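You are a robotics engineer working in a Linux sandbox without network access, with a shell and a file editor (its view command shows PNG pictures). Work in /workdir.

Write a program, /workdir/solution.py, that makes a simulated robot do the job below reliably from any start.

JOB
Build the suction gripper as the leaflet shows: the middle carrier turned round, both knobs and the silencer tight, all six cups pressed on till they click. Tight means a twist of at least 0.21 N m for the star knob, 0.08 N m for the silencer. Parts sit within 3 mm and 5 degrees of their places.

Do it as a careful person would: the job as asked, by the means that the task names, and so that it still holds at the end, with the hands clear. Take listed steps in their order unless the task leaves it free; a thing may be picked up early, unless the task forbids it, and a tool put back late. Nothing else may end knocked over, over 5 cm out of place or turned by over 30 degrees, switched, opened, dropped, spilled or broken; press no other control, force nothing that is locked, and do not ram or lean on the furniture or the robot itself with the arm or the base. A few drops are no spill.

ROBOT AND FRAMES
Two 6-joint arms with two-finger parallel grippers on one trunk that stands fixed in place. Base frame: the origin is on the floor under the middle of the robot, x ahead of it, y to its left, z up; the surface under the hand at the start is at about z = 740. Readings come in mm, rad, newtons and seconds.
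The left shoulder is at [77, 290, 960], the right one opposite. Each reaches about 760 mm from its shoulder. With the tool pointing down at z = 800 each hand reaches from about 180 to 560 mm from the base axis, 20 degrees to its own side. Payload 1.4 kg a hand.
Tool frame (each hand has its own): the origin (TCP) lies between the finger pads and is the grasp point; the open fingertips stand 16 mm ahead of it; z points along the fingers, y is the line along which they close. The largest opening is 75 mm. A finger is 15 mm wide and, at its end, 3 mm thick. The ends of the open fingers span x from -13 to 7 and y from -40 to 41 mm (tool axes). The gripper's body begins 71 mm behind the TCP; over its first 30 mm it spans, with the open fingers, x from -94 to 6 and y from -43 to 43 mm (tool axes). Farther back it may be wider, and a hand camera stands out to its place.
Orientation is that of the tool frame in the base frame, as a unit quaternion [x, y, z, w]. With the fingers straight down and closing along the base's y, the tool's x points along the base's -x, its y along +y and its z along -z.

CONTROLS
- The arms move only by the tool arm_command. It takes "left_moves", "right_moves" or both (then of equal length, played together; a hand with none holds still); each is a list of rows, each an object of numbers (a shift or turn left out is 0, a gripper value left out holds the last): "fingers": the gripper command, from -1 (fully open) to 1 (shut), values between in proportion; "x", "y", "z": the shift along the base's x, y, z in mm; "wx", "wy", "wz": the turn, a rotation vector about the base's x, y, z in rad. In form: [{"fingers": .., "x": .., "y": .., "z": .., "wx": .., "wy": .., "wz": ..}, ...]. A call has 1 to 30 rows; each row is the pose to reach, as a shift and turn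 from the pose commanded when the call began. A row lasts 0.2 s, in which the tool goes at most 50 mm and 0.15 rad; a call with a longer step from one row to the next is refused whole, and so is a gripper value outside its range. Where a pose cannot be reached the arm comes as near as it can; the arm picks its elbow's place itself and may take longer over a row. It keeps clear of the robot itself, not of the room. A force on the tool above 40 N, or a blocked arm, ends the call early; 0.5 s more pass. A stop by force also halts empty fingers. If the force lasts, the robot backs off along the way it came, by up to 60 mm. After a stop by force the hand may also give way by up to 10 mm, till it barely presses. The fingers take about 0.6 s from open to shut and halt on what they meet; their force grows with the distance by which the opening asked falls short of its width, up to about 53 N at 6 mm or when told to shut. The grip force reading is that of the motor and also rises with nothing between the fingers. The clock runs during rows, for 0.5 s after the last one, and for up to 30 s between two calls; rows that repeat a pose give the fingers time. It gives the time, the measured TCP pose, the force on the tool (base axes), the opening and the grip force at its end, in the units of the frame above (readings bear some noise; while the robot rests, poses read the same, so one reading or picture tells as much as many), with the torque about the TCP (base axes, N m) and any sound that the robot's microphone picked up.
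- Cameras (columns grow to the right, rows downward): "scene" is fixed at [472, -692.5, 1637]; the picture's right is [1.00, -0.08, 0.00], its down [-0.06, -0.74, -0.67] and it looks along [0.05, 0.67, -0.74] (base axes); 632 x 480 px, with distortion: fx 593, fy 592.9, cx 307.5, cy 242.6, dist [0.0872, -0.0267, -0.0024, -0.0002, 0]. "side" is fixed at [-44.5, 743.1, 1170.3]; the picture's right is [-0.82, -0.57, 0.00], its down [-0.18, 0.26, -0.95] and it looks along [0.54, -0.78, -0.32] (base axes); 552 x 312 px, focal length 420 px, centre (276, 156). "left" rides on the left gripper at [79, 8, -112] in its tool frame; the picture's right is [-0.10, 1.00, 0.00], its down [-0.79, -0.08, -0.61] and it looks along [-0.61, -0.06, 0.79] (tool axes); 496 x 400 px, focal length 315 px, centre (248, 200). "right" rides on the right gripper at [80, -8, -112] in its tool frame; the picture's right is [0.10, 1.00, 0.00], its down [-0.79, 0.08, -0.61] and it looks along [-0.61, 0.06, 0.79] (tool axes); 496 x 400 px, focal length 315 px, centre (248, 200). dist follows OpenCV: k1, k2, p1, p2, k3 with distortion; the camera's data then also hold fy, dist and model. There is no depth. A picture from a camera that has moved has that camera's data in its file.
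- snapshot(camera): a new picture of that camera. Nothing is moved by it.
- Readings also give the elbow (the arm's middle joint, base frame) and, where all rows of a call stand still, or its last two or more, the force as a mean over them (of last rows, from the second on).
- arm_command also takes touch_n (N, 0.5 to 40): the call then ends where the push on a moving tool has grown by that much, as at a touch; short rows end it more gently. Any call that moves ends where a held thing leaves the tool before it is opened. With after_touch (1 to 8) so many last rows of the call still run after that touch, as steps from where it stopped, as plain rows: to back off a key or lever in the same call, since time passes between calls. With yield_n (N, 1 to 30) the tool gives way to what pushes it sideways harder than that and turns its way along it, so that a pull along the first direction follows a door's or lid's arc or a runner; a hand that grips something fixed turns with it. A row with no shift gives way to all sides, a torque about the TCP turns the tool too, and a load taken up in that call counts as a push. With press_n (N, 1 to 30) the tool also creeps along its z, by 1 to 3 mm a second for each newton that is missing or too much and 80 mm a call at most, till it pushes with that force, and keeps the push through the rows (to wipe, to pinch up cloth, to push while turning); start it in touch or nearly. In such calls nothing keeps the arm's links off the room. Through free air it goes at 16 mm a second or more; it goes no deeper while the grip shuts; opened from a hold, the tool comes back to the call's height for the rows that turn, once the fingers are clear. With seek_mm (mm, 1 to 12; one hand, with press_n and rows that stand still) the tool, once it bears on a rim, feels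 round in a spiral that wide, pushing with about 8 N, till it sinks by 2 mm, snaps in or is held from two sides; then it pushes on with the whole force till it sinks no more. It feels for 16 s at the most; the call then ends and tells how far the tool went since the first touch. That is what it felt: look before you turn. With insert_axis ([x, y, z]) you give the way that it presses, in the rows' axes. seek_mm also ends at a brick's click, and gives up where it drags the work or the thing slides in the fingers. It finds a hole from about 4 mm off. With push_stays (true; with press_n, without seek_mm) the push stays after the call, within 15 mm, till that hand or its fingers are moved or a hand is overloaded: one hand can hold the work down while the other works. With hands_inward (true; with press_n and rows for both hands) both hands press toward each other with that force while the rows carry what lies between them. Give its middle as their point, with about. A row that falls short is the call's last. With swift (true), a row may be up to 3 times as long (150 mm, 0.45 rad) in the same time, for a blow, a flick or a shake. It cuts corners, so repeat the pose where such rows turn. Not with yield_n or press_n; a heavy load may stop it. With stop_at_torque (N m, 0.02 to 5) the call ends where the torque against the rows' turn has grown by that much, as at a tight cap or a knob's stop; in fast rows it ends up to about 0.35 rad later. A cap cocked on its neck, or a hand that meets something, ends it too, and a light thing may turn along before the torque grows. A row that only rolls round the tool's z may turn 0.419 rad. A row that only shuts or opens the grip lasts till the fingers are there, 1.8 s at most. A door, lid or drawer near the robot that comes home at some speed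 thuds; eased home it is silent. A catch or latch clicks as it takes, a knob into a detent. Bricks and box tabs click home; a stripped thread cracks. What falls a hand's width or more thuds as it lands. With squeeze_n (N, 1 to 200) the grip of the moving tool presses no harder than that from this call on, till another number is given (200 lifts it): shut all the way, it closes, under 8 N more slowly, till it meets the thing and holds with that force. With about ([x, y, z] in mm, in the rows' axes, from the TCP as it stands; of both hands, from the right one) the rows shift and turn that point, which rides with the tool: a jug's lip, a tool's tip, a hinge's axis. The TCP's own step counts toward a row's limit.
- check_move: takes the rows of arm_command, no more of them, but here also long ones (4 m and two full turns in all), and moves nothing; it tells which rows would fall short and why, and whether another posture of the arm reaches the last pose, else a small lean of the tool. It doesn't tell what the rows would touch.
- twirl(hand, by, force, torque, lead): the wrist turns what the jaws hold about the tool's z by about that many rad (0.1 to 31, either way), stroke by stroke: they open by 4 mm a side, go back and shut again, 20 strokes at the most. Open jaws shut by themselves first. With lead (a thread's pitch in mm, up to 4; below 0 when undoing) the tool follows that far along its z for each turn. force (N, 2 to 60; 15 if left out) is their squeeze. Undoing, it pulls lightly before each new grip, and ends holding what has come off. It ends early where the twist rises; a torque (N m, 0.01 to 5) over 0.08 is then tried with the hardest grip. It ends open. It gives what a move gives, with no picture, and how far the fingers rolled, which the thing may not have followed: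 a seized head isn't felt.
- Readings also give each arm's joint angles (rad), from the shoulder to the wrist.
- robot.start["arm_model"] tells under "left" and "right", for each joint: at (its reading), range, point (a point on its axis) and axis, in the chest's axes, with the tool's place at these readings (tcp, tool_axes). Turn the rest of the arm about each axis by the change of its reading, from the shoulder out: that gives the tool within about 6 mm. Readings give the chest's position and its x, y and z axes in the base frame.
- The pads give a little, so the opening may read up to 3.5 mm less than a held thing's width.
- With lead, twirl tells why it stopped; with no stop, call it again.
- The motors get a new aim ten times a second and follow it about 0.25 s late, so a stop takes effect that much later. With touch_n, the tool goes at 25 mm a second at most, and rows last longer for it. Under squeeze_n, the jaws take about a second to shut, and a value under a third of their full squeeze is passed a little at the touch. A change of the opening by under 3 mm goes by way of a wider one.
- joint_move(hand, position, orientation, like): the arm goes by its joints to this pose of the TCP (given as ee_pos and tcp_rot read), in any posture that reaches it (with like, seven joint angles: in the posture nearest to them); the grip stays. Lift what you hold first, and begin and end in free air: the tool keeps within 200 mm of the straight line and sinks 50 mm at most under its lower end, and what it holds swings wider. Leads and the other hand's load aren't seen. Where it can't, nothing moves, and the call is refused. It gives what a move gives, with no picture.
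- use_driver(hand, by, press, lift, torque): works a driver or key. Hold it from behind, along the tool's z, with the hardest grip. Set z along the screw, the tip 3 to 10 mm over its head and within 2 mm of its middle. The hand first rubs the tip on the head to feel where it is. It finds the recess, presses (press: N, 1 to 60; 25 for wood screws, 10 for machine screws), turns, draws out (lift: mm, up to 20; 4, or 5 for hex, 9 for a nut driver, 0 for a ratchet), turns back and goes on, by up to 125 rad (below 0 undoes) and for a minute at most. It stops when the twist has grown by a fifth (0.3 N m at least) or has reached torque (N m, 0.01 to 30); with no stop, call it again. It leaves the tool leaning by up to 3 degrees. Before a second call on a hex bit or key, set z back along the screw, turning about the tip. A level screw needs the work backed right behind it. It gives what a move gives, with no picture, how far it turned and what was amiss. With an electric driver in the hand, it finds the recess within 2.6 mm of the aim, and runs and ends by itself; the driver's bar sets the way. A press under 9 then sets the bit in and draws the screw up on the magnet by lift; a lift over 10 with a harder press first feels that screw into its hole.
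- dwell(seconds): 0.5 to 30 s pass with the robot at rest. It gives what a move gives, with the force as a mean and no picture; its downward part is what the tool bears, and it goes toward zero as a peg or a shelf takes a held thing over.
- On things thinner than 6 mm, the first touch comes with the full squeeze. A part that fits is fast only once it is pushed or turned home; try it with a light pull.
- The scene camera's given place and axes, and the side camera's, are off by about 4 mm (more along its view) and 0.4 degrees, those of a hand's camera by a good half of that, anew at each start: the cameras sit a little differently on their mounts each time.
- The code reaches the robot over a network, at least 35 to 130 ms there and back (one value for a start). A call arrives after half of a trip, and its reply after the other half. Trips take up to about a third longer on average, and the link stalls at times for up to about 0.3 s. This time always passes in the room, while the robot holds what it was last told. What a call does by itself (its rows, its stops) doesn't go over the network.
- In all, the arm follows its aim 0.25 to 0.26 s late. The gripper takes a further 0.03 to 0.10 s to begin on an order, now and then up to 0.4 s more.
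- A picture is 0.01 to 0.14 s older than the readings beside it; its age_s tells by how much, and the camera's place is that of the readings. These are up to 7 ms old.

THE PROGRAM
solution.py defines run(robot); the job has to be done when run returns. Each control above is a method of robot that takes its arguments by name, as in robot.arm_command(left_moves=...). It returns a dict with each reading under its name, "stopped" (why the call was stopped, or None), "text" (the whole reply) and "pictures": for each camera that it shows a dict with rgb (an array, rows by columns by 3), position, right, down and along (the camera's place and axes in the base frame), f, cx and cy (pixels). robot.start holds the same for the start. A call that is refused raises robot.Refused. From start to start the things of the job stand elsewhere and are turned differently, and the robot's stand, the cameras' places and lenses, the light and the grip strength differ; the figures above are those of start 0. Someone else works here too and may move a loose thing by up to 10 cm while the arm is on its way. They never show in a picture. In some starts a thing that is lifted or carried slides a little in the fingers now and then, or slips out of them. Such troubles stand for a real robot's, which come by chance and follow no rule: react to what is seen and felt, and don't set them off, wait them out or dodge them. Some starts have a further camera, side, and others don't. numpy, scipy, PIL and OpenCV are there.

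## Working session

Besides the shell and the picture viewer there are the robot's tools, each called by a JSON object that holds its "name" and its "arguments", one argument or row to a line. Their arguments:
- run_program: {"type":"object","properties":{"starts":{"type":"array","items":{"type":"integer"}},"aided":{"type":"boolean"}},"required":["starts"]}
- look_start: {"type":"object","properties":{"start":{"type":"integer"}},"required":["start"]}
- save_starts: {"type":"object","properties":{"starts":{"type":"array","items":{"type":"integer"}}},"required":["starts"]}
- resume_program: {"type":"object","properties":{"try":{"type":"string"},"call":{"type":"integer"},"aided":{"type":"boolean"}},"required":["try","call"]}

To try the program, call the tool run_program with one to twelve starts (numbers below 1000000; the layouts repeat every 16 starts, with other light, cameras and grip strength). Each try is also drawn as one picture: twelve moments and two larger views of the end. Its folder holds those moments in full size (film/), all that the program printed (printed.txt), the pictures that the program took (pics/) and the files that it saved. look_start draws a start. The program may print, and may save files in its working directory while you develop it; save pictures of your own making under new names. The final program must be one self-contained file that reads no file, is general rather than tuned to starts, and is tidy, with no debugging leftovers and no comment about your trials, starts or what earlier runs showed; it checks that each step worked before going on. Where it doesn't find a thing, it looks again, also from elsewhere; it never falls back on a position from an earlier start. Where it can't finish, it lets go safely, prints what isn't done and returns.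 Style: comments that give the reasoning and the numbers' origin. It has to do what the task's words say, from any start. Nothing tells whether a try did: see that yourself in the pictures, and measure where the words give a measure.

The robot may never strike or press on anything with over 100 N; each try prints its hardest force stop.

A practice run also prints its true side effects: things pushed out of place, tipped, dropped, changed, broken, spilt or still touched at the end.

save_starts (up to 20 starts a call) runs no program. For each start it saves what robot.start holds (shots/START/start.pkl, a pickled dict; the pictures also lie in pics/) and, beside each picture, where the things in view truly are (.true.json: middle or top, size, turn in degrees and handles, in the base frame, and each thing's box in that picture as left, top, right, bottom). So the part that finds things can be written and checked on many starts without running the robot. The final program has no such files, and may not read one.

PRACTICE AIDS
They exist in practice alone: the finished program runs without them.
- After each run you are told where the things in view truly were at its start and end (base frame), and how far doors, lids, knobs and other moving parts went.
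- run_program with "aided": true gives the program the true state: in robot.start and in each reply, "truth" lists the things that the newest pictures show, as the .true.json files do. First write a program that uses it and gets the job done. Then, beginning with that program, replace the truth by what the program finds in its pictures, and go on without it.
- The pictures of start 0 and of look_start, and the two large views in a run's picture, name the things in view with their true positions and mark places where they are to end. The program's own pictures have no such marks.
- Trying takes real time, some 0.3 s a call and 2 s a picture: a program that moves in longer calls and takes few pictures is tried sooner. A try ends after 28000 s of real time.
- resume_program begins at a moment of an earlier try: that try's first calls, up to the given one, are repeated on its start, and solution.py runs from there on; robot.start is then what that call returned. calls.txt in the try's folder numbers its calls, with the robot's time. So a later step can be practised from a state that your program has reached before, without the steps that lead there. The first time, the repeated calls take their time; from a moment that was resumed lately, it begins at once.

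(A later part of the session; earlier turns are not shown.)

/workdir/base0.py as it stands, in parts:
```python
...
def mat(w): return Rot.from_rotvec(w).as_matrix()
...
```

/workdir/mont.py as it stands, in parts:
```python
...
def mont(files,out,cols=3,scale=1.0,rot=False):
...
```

View /workdir/v/a.png

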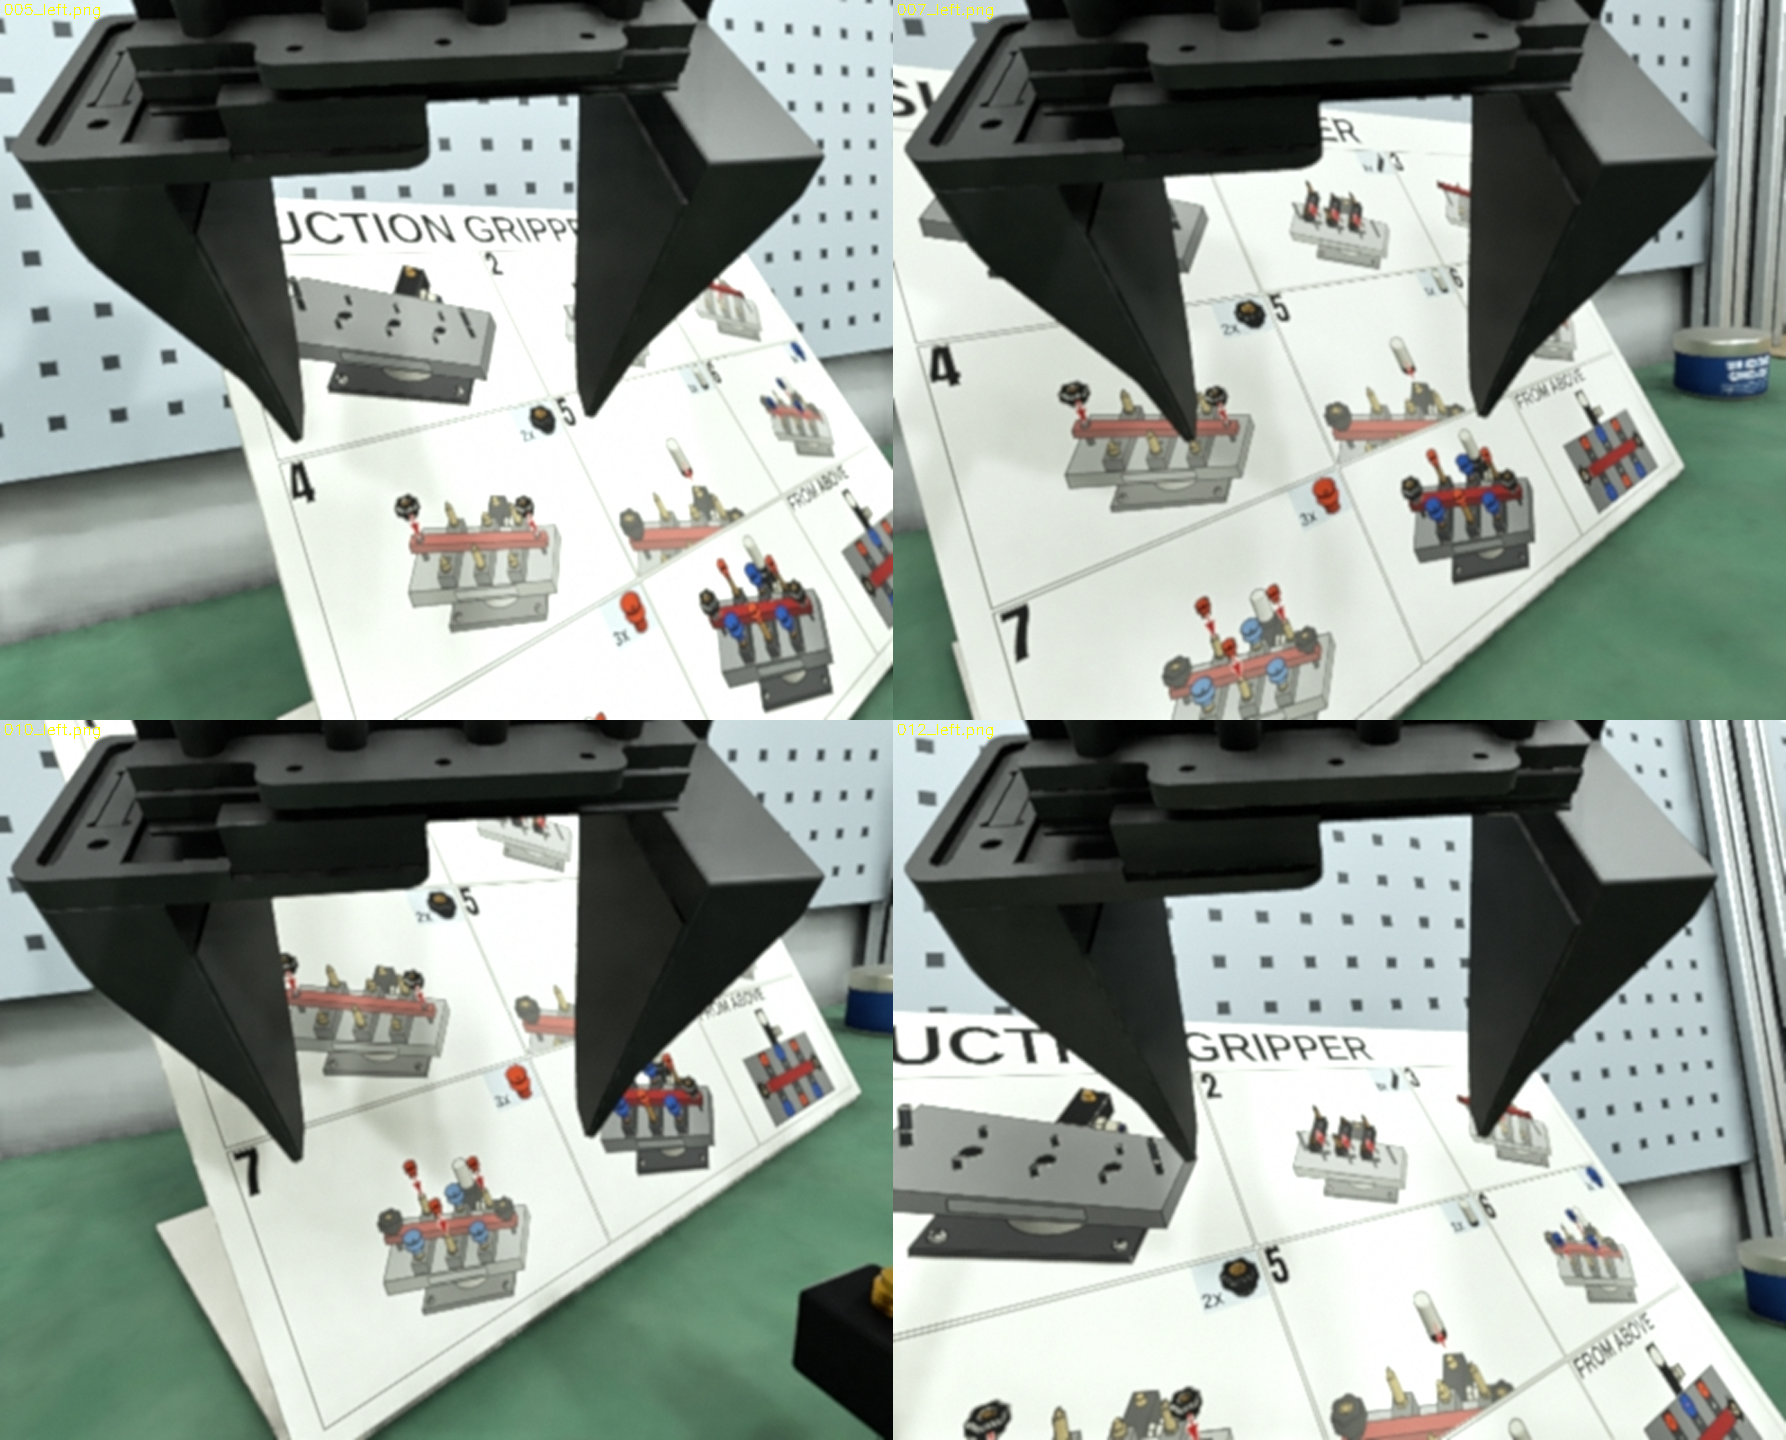

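View /workdir/v/b.png

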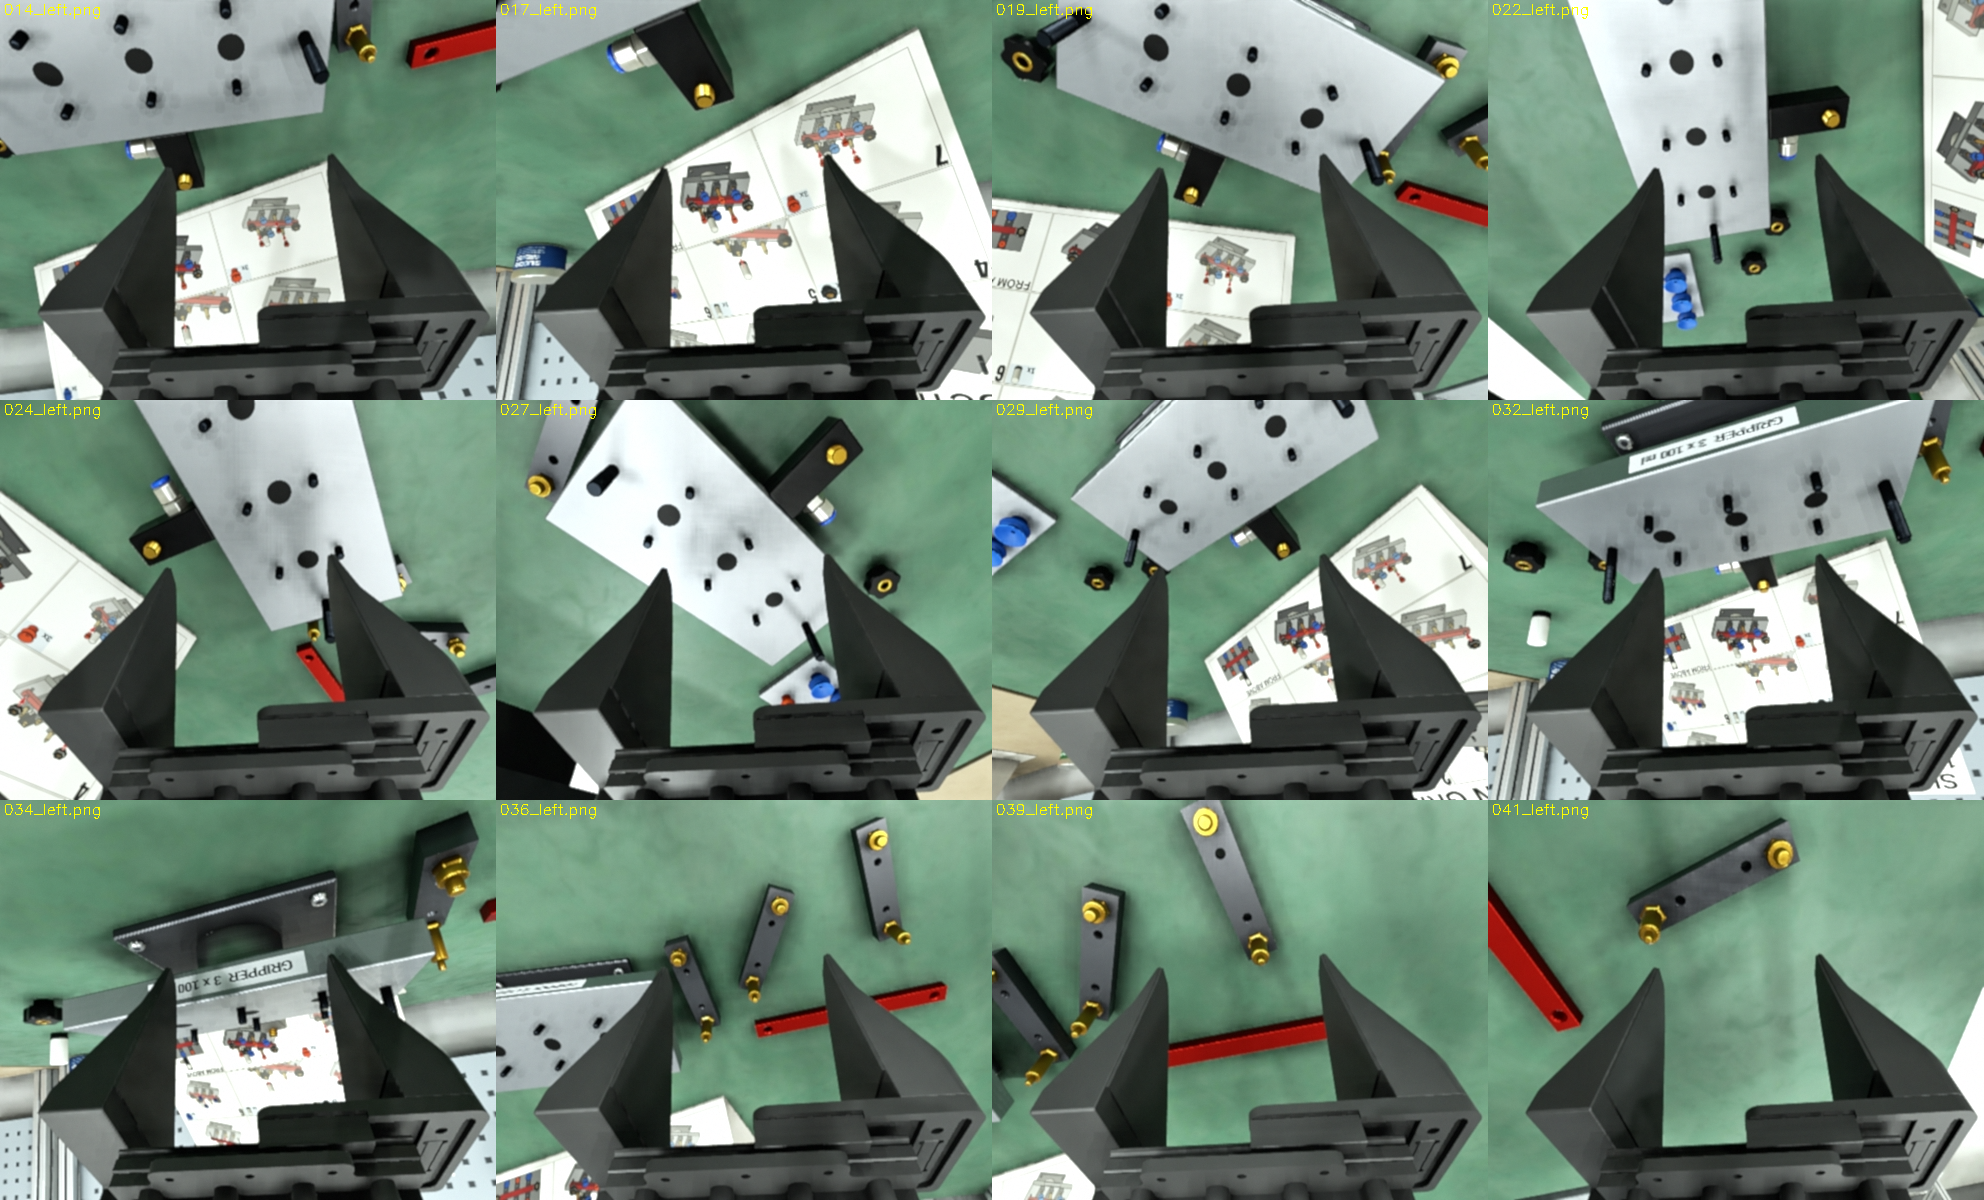

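View /workdir/v/c.png

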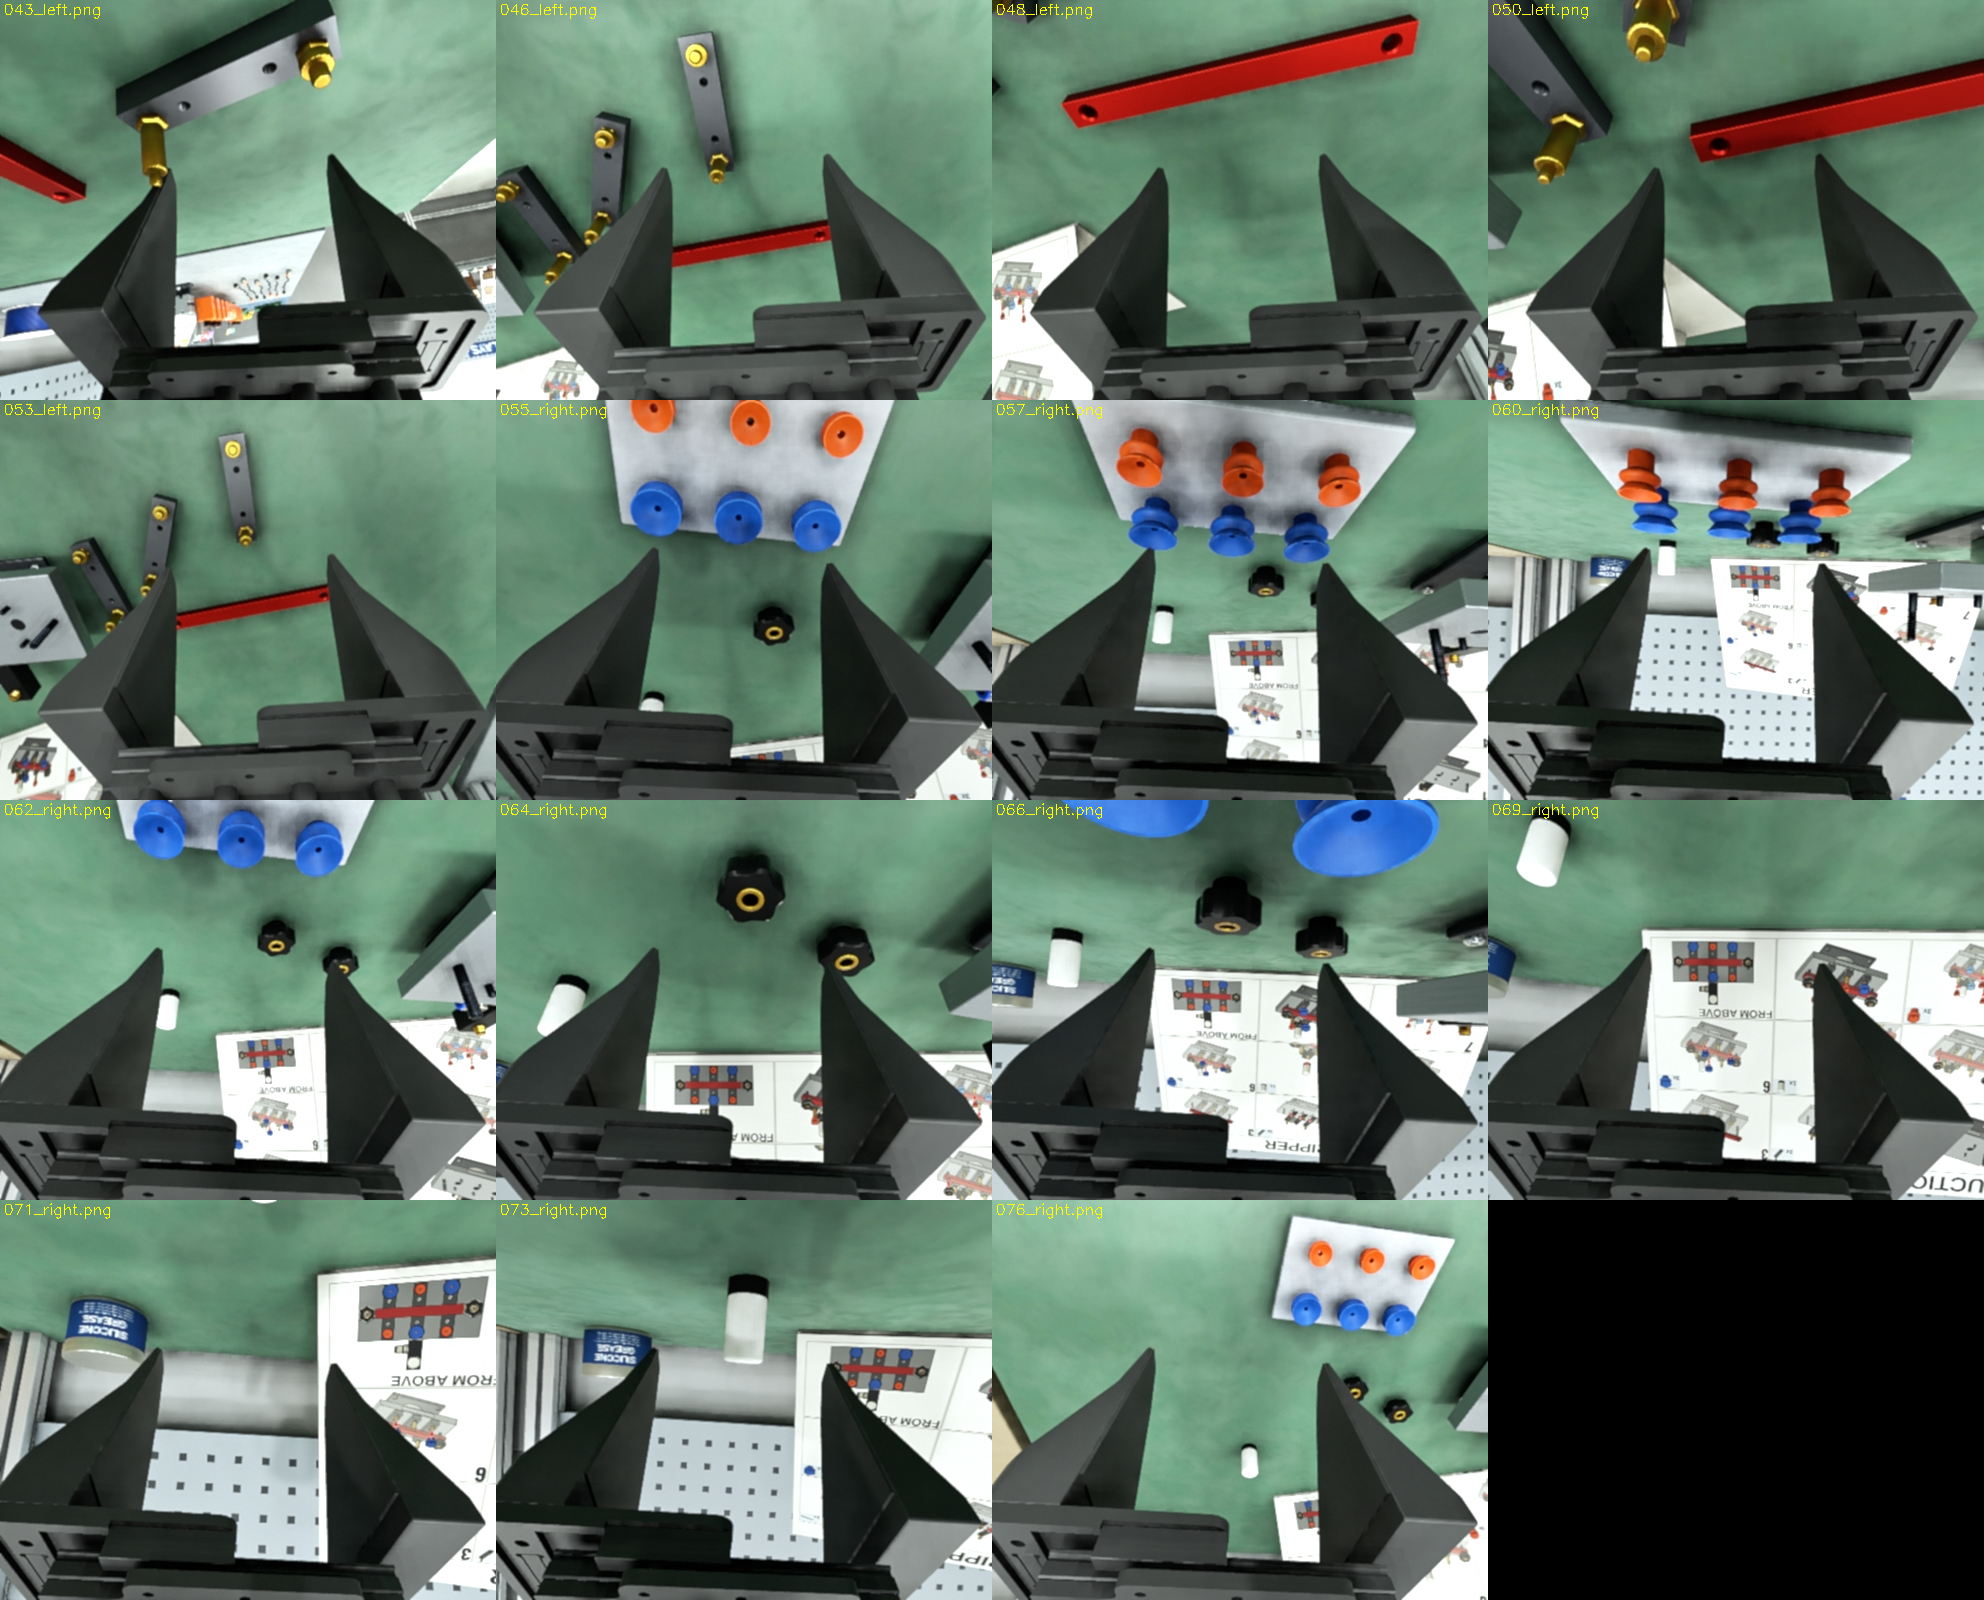

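```bash
cd /workdir; cat > zoom.py <<'EOF'
import sys,cv2,numpy as np
def zoom(f,x0,y0,x1,y1,s=None,grid=20,gam=1.0):
    im=cv2.imread(f) if isinstance(f,str) else f
    s=s or int(min(950/(x1-x0),950/(y1-y0)))
    c=cv2.resize(im[y0:y1,x0:x1],None,fx=s,fy=s,interpolation=cv2.INTER_CUBIC)
    c=(255*(c/255.)**gam).astype(np.uint8)
    if grid:
      for x in range((x0//grid+1)*grid,x1,grid):
        X=int((x-x0+.5)*s);cv2.line(c,(X,0),(X,8),(0,255,255));cv2.putText(c,str(x),(X-12,20),0,.4,(0,255,255))
      for y in range((y0//grid+1)*grid,y1,grid):
        Y=int((y-y0+.5)*s);cv2.line(c,(0,Y),(8,Y),(0,255,255));cv2.putText(c,str(y),(10,Y+4),0,.4,(0,255,255))
    return c
EOF
python3 -c "
from zoom import *;import mont
P='runs/003_start0/pics/'
mont.mont([zoom(P+'043_left.png',100,0,350,200,3,gam=.7),zoom(P+'050_left.png',0,0,250,200,3,gam=.7),zoom(P+'060_right.png',100,0,350,200,3,gam=.7),zoom(P+'066_right.png',150,0,400,200,3,gam=.5),zoom(P+'073_right.png',190,50,315,180,5,gam=.6),zoom(P+'017_left.png',100,0,260,125,4,gam=.6)],'v/a.png',2)
"
```

```text
(no output)
```

View /workdir/v/a.png

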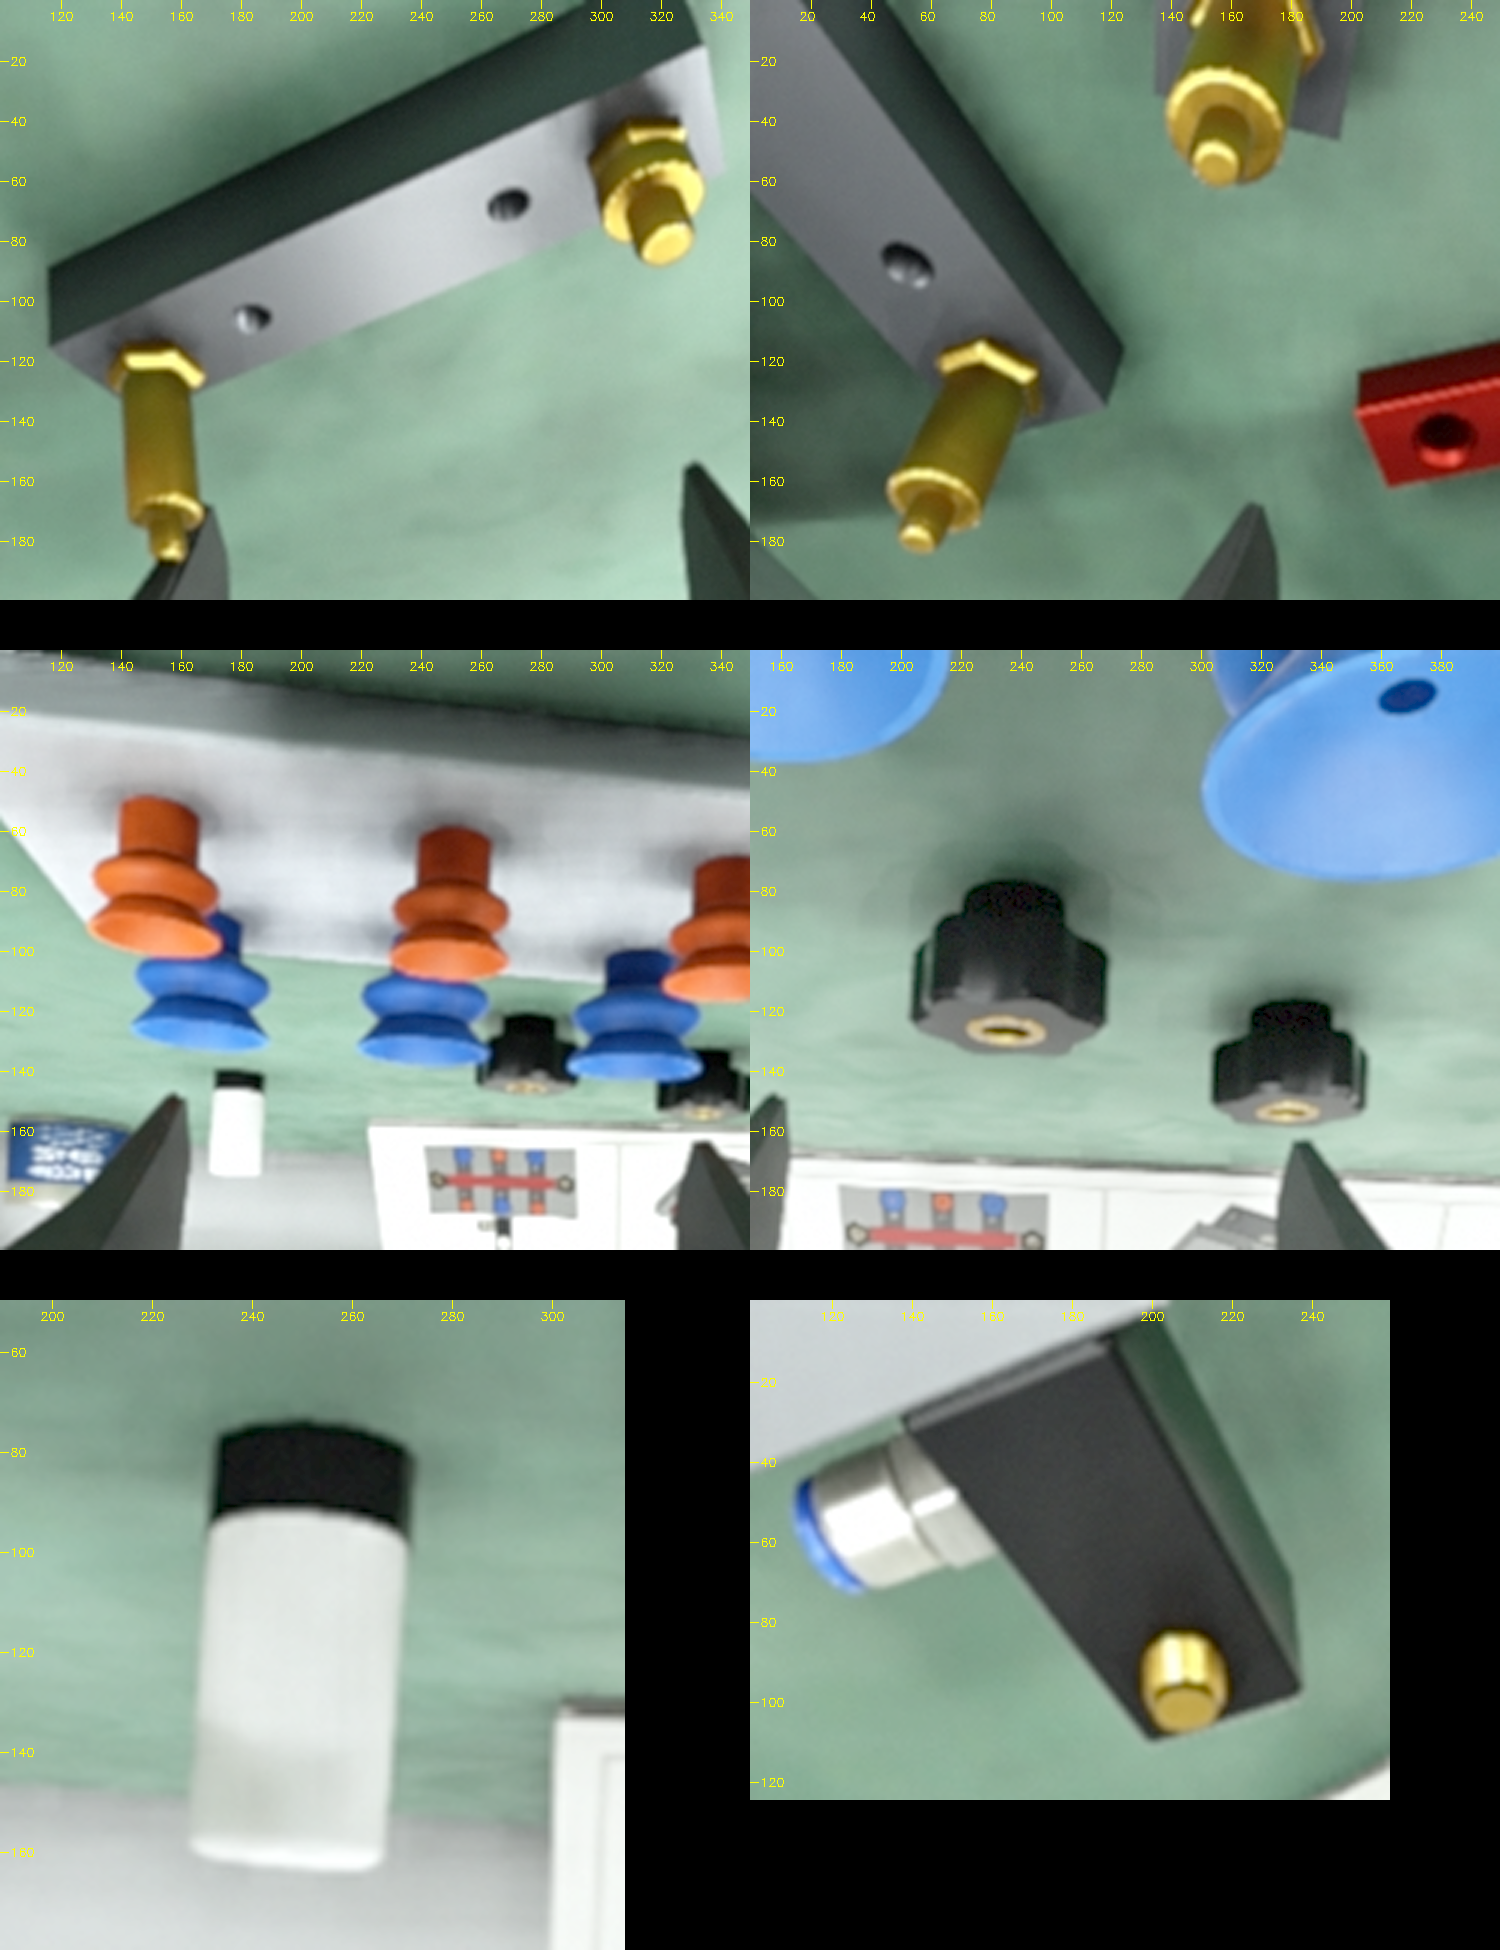

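```bash
cd /workdir; python3 -c "
from zoom import *;import mont
P='runs/003_start0/pics/'
mont.mont([zoom(P+'027_left.png',40,0,400,280,3,gam=.8),zoom(P+'032_left.png',40,0,440,220,3,gam=.6)],'v/a.png',1)
mont.mont([zoom(P+'034_left.png',50,50,450,250,3,gam=.6),zoom('runs/002_start0/pics/019_left.png',0,0,400,250,3,gam=.6)],'v/b.png',1)
"
```

```text
(no output)
```

View /workdir/v/a.png

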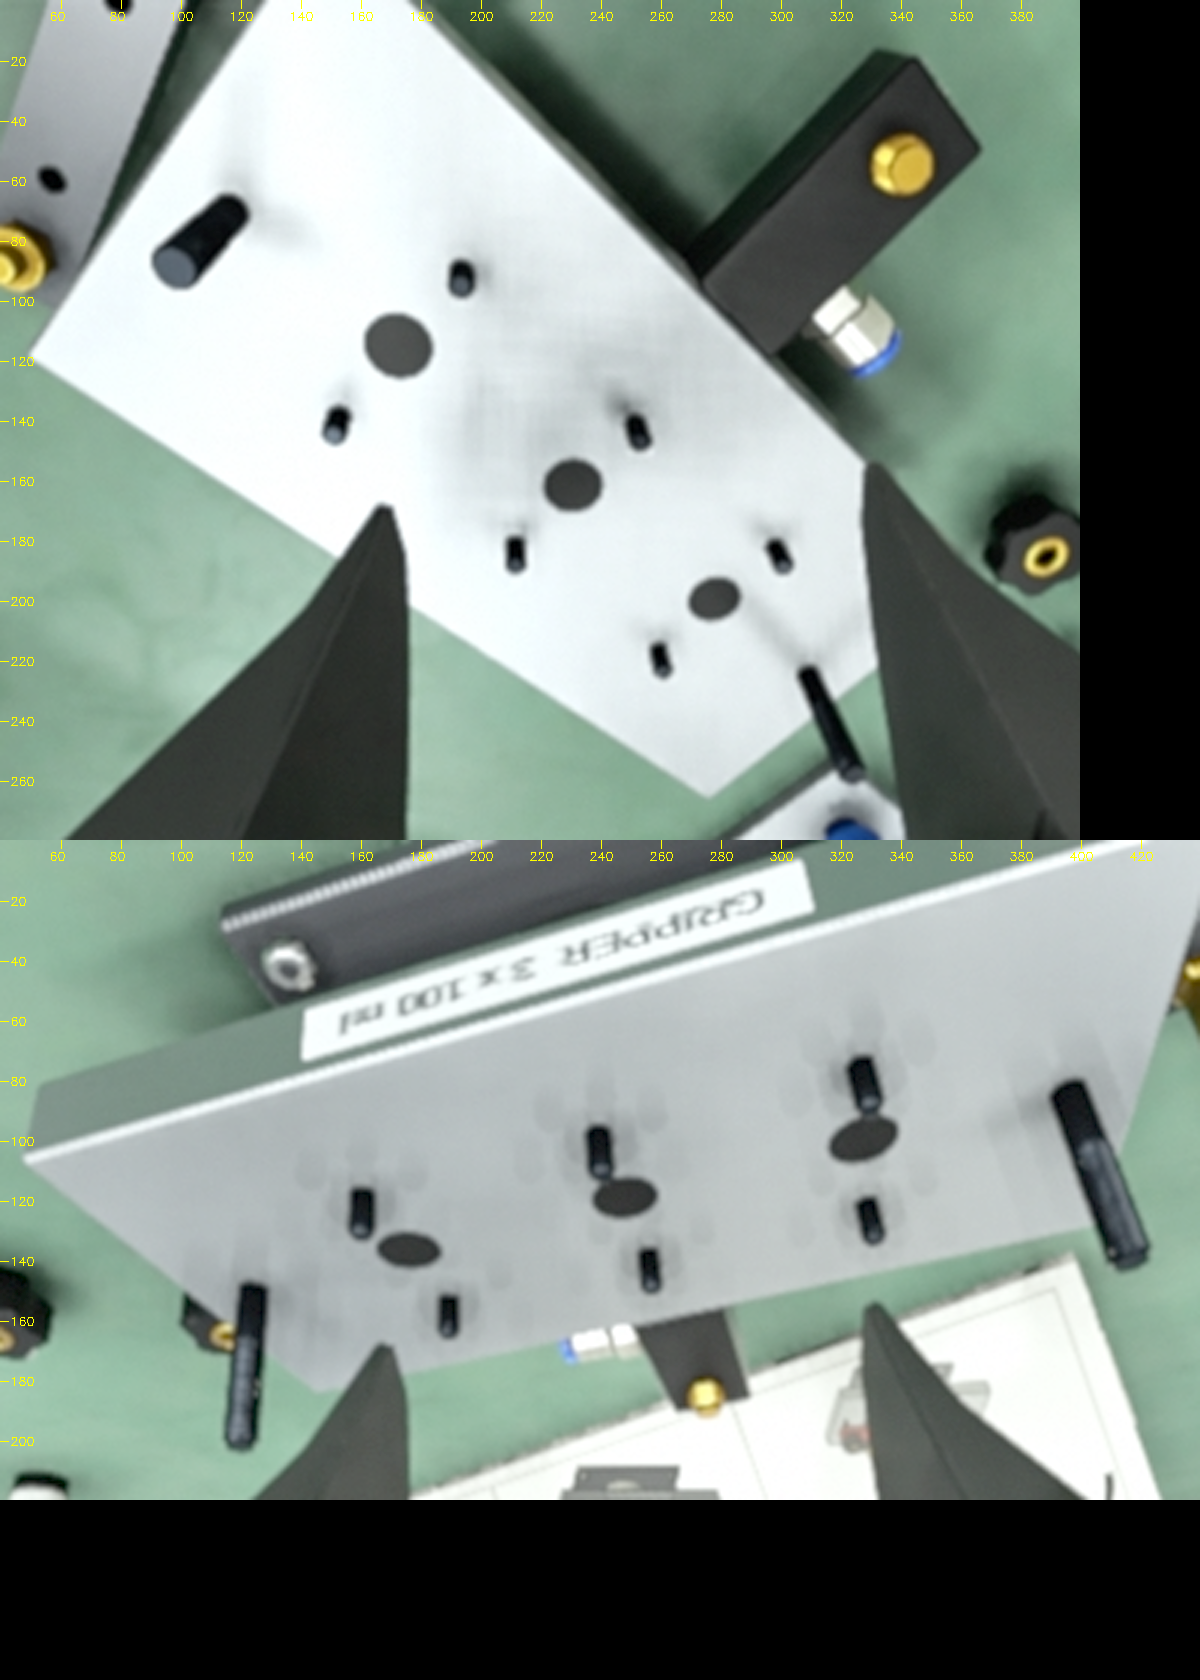

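View /workdir/v/b.png

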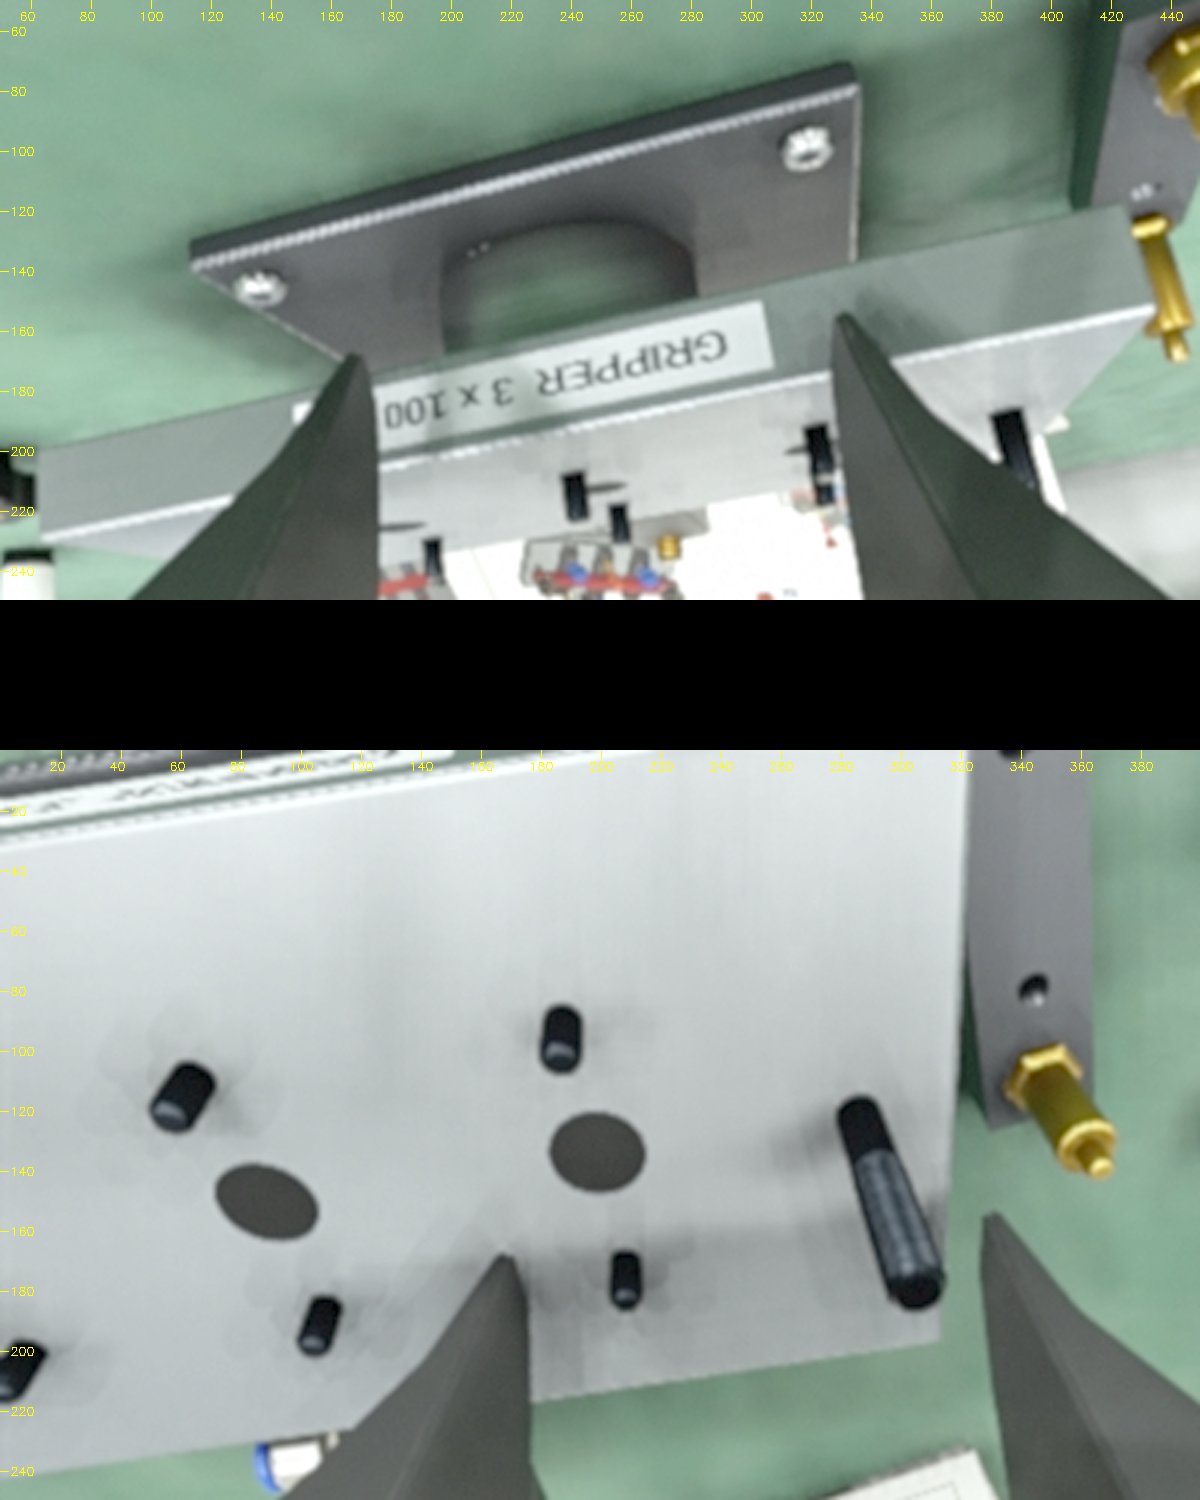

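```bash
cd /workdir; cat > ba0.py <<'EOF'
from base0 import *
import json
from scipy.optimize import least_squares
names=dict(sp=50,hx=52,hy=105,sy=90,sh=45,px=21,ph=10,nx=100,nz=5,ex=110,ey=11,ez=-4,th=20)
obs={'027':[(lambda g:(0,g['sp'],0),(172.3,114.8)),(lambda g:(0,0,0),(230.7,161.2)),(lambda g:(0,-g['sp'],0),(277.7,198.8)),
(lambda g:(-g['hx'],g['hy'],0),(49.7,118.5)),(lambda g:(-g['hx'],-g['hy'],0),(276,265.2)),(lambda g:(0,g['sy'],0),(116.7,69.8)),(lambda g:(0,g['sy'],g['sh']),(97.7,88.5)),
(lambda g:(0,-g['sy'],0),(309,224.2)),(lambda g:(0,-g['sy'],g['sh']),(323.7,256.5)),(lambda g:(g['px'],g['sp'],0),(193.7,89.5)),(lambda g:(g['px'],g['sp'],g['ph']),(193.7,95.5)),
(lambda g:(-g['px'],g['sp'],0),(152.3,137.8)),(lambda g:(-g['px'],g['sp'],g['ph']),(151.3,144.5)),(lambda g:(g['nx'],0,g['nz']),(341.3,54.8)),(lambda g:(g['ex'],g['ey'],g['ez']),(344.7,18.5)),(lambda g:(g['ex'],-g['ey'],g['ez']),(366.7,49.2)),(lambda g:(g['hx'],g['ey'],g['ez']),(274.7,94.5))],
'032':[(lambda g:(0,g['sp'],0),(327.7,99.2)),(lambda g:(0,0,0),(248,118.5)),(lambda g:(0,-g['sp'],0),(176,136.2)),
(lambda g:(-g['hx'],-g['hy'],0),(47,105.5)),(lambda g:(g['hx'],-g['hy'],0),(145.7,183.5)),(lambda g:(-g['hx'],-g['hy'],-g['th']),(53.3,81.2)),(lambda g:(0,g['sy'],0),(396.3,82.5)),(lambda g:(0,g['sy'],g['sh']),(416.3,138.2)),
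(lambda g:(0,-g['sy'],0),(123.7,149.5)),(lambda g:(0,-g['sy'],g['sh']),(119.7,199.8)),(lambda g:(g['px'],g['sp'],0),(329,120.5)),(lambda g:(g['px'],g['sp'],g['ph']),(330.7,132.2)),
(lambda g:(-g['px'],g['sp'],0),(327,73.8)),(lambda g:(-g['px'],g['sp'],g['ph']),(329.7,88.2)),(lambda g:(g['nx'],0,g['nz']),(275,187.2)),(lambda g:(g['ex'],g['ey'],g['ez']),(289.3,185.2)),(lambda g:(g['ex'],-g['ey'],g['ez']),(265,189.5))]}
cams={k:json.load(open(f'runs/003_start0/pics/{k}_left.json')) for k in obs}
keys=list(names)
def res(x):
    g=dict(zip(keys,x));r=[(g['sp']-50)*10]
    for i,k in enumerate(obs):
        c=cams[k];C=np.array([c['right'],c['down'],c['along']]);d=x[len(keys)+6*i:][:6]
        for f,uv in obs[k]:
            P=C@(mat(d[3:])@np.array(f(g),float)+d[:3]-c['position'])
            r+=list(P[:2]/P[2]*315+[247.5,199.5]-uv)
    return np.array(r)
x=np.r_[list(names.values()),[500,20,800,0,0,0]*2]
s=least_squares(res,x);print({k:round(float(v),1) for k,v in zip(keys,s.x)},s.x[len(keys):],s.fun.std())
EOF
python3 ba0.py
```

```text
{'sp': 50.0, 'hx': 51.4, 'hy': 102.8, 'sy': 89.3, 'sh': 38.9, 'px': 20.9, 'ph': 10.0, 'nx': 95.7, 'nz': 4.2, 'ex': 109.4, 'ey': 11.4, 'ez': -1.8, 'th': 18.3} [503.947   3.992 810.478  -0.082  -0.094   0.004 480.942  23.412 790.559  -0.043  -0.016  -0.004] 0.46916509131075956
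```

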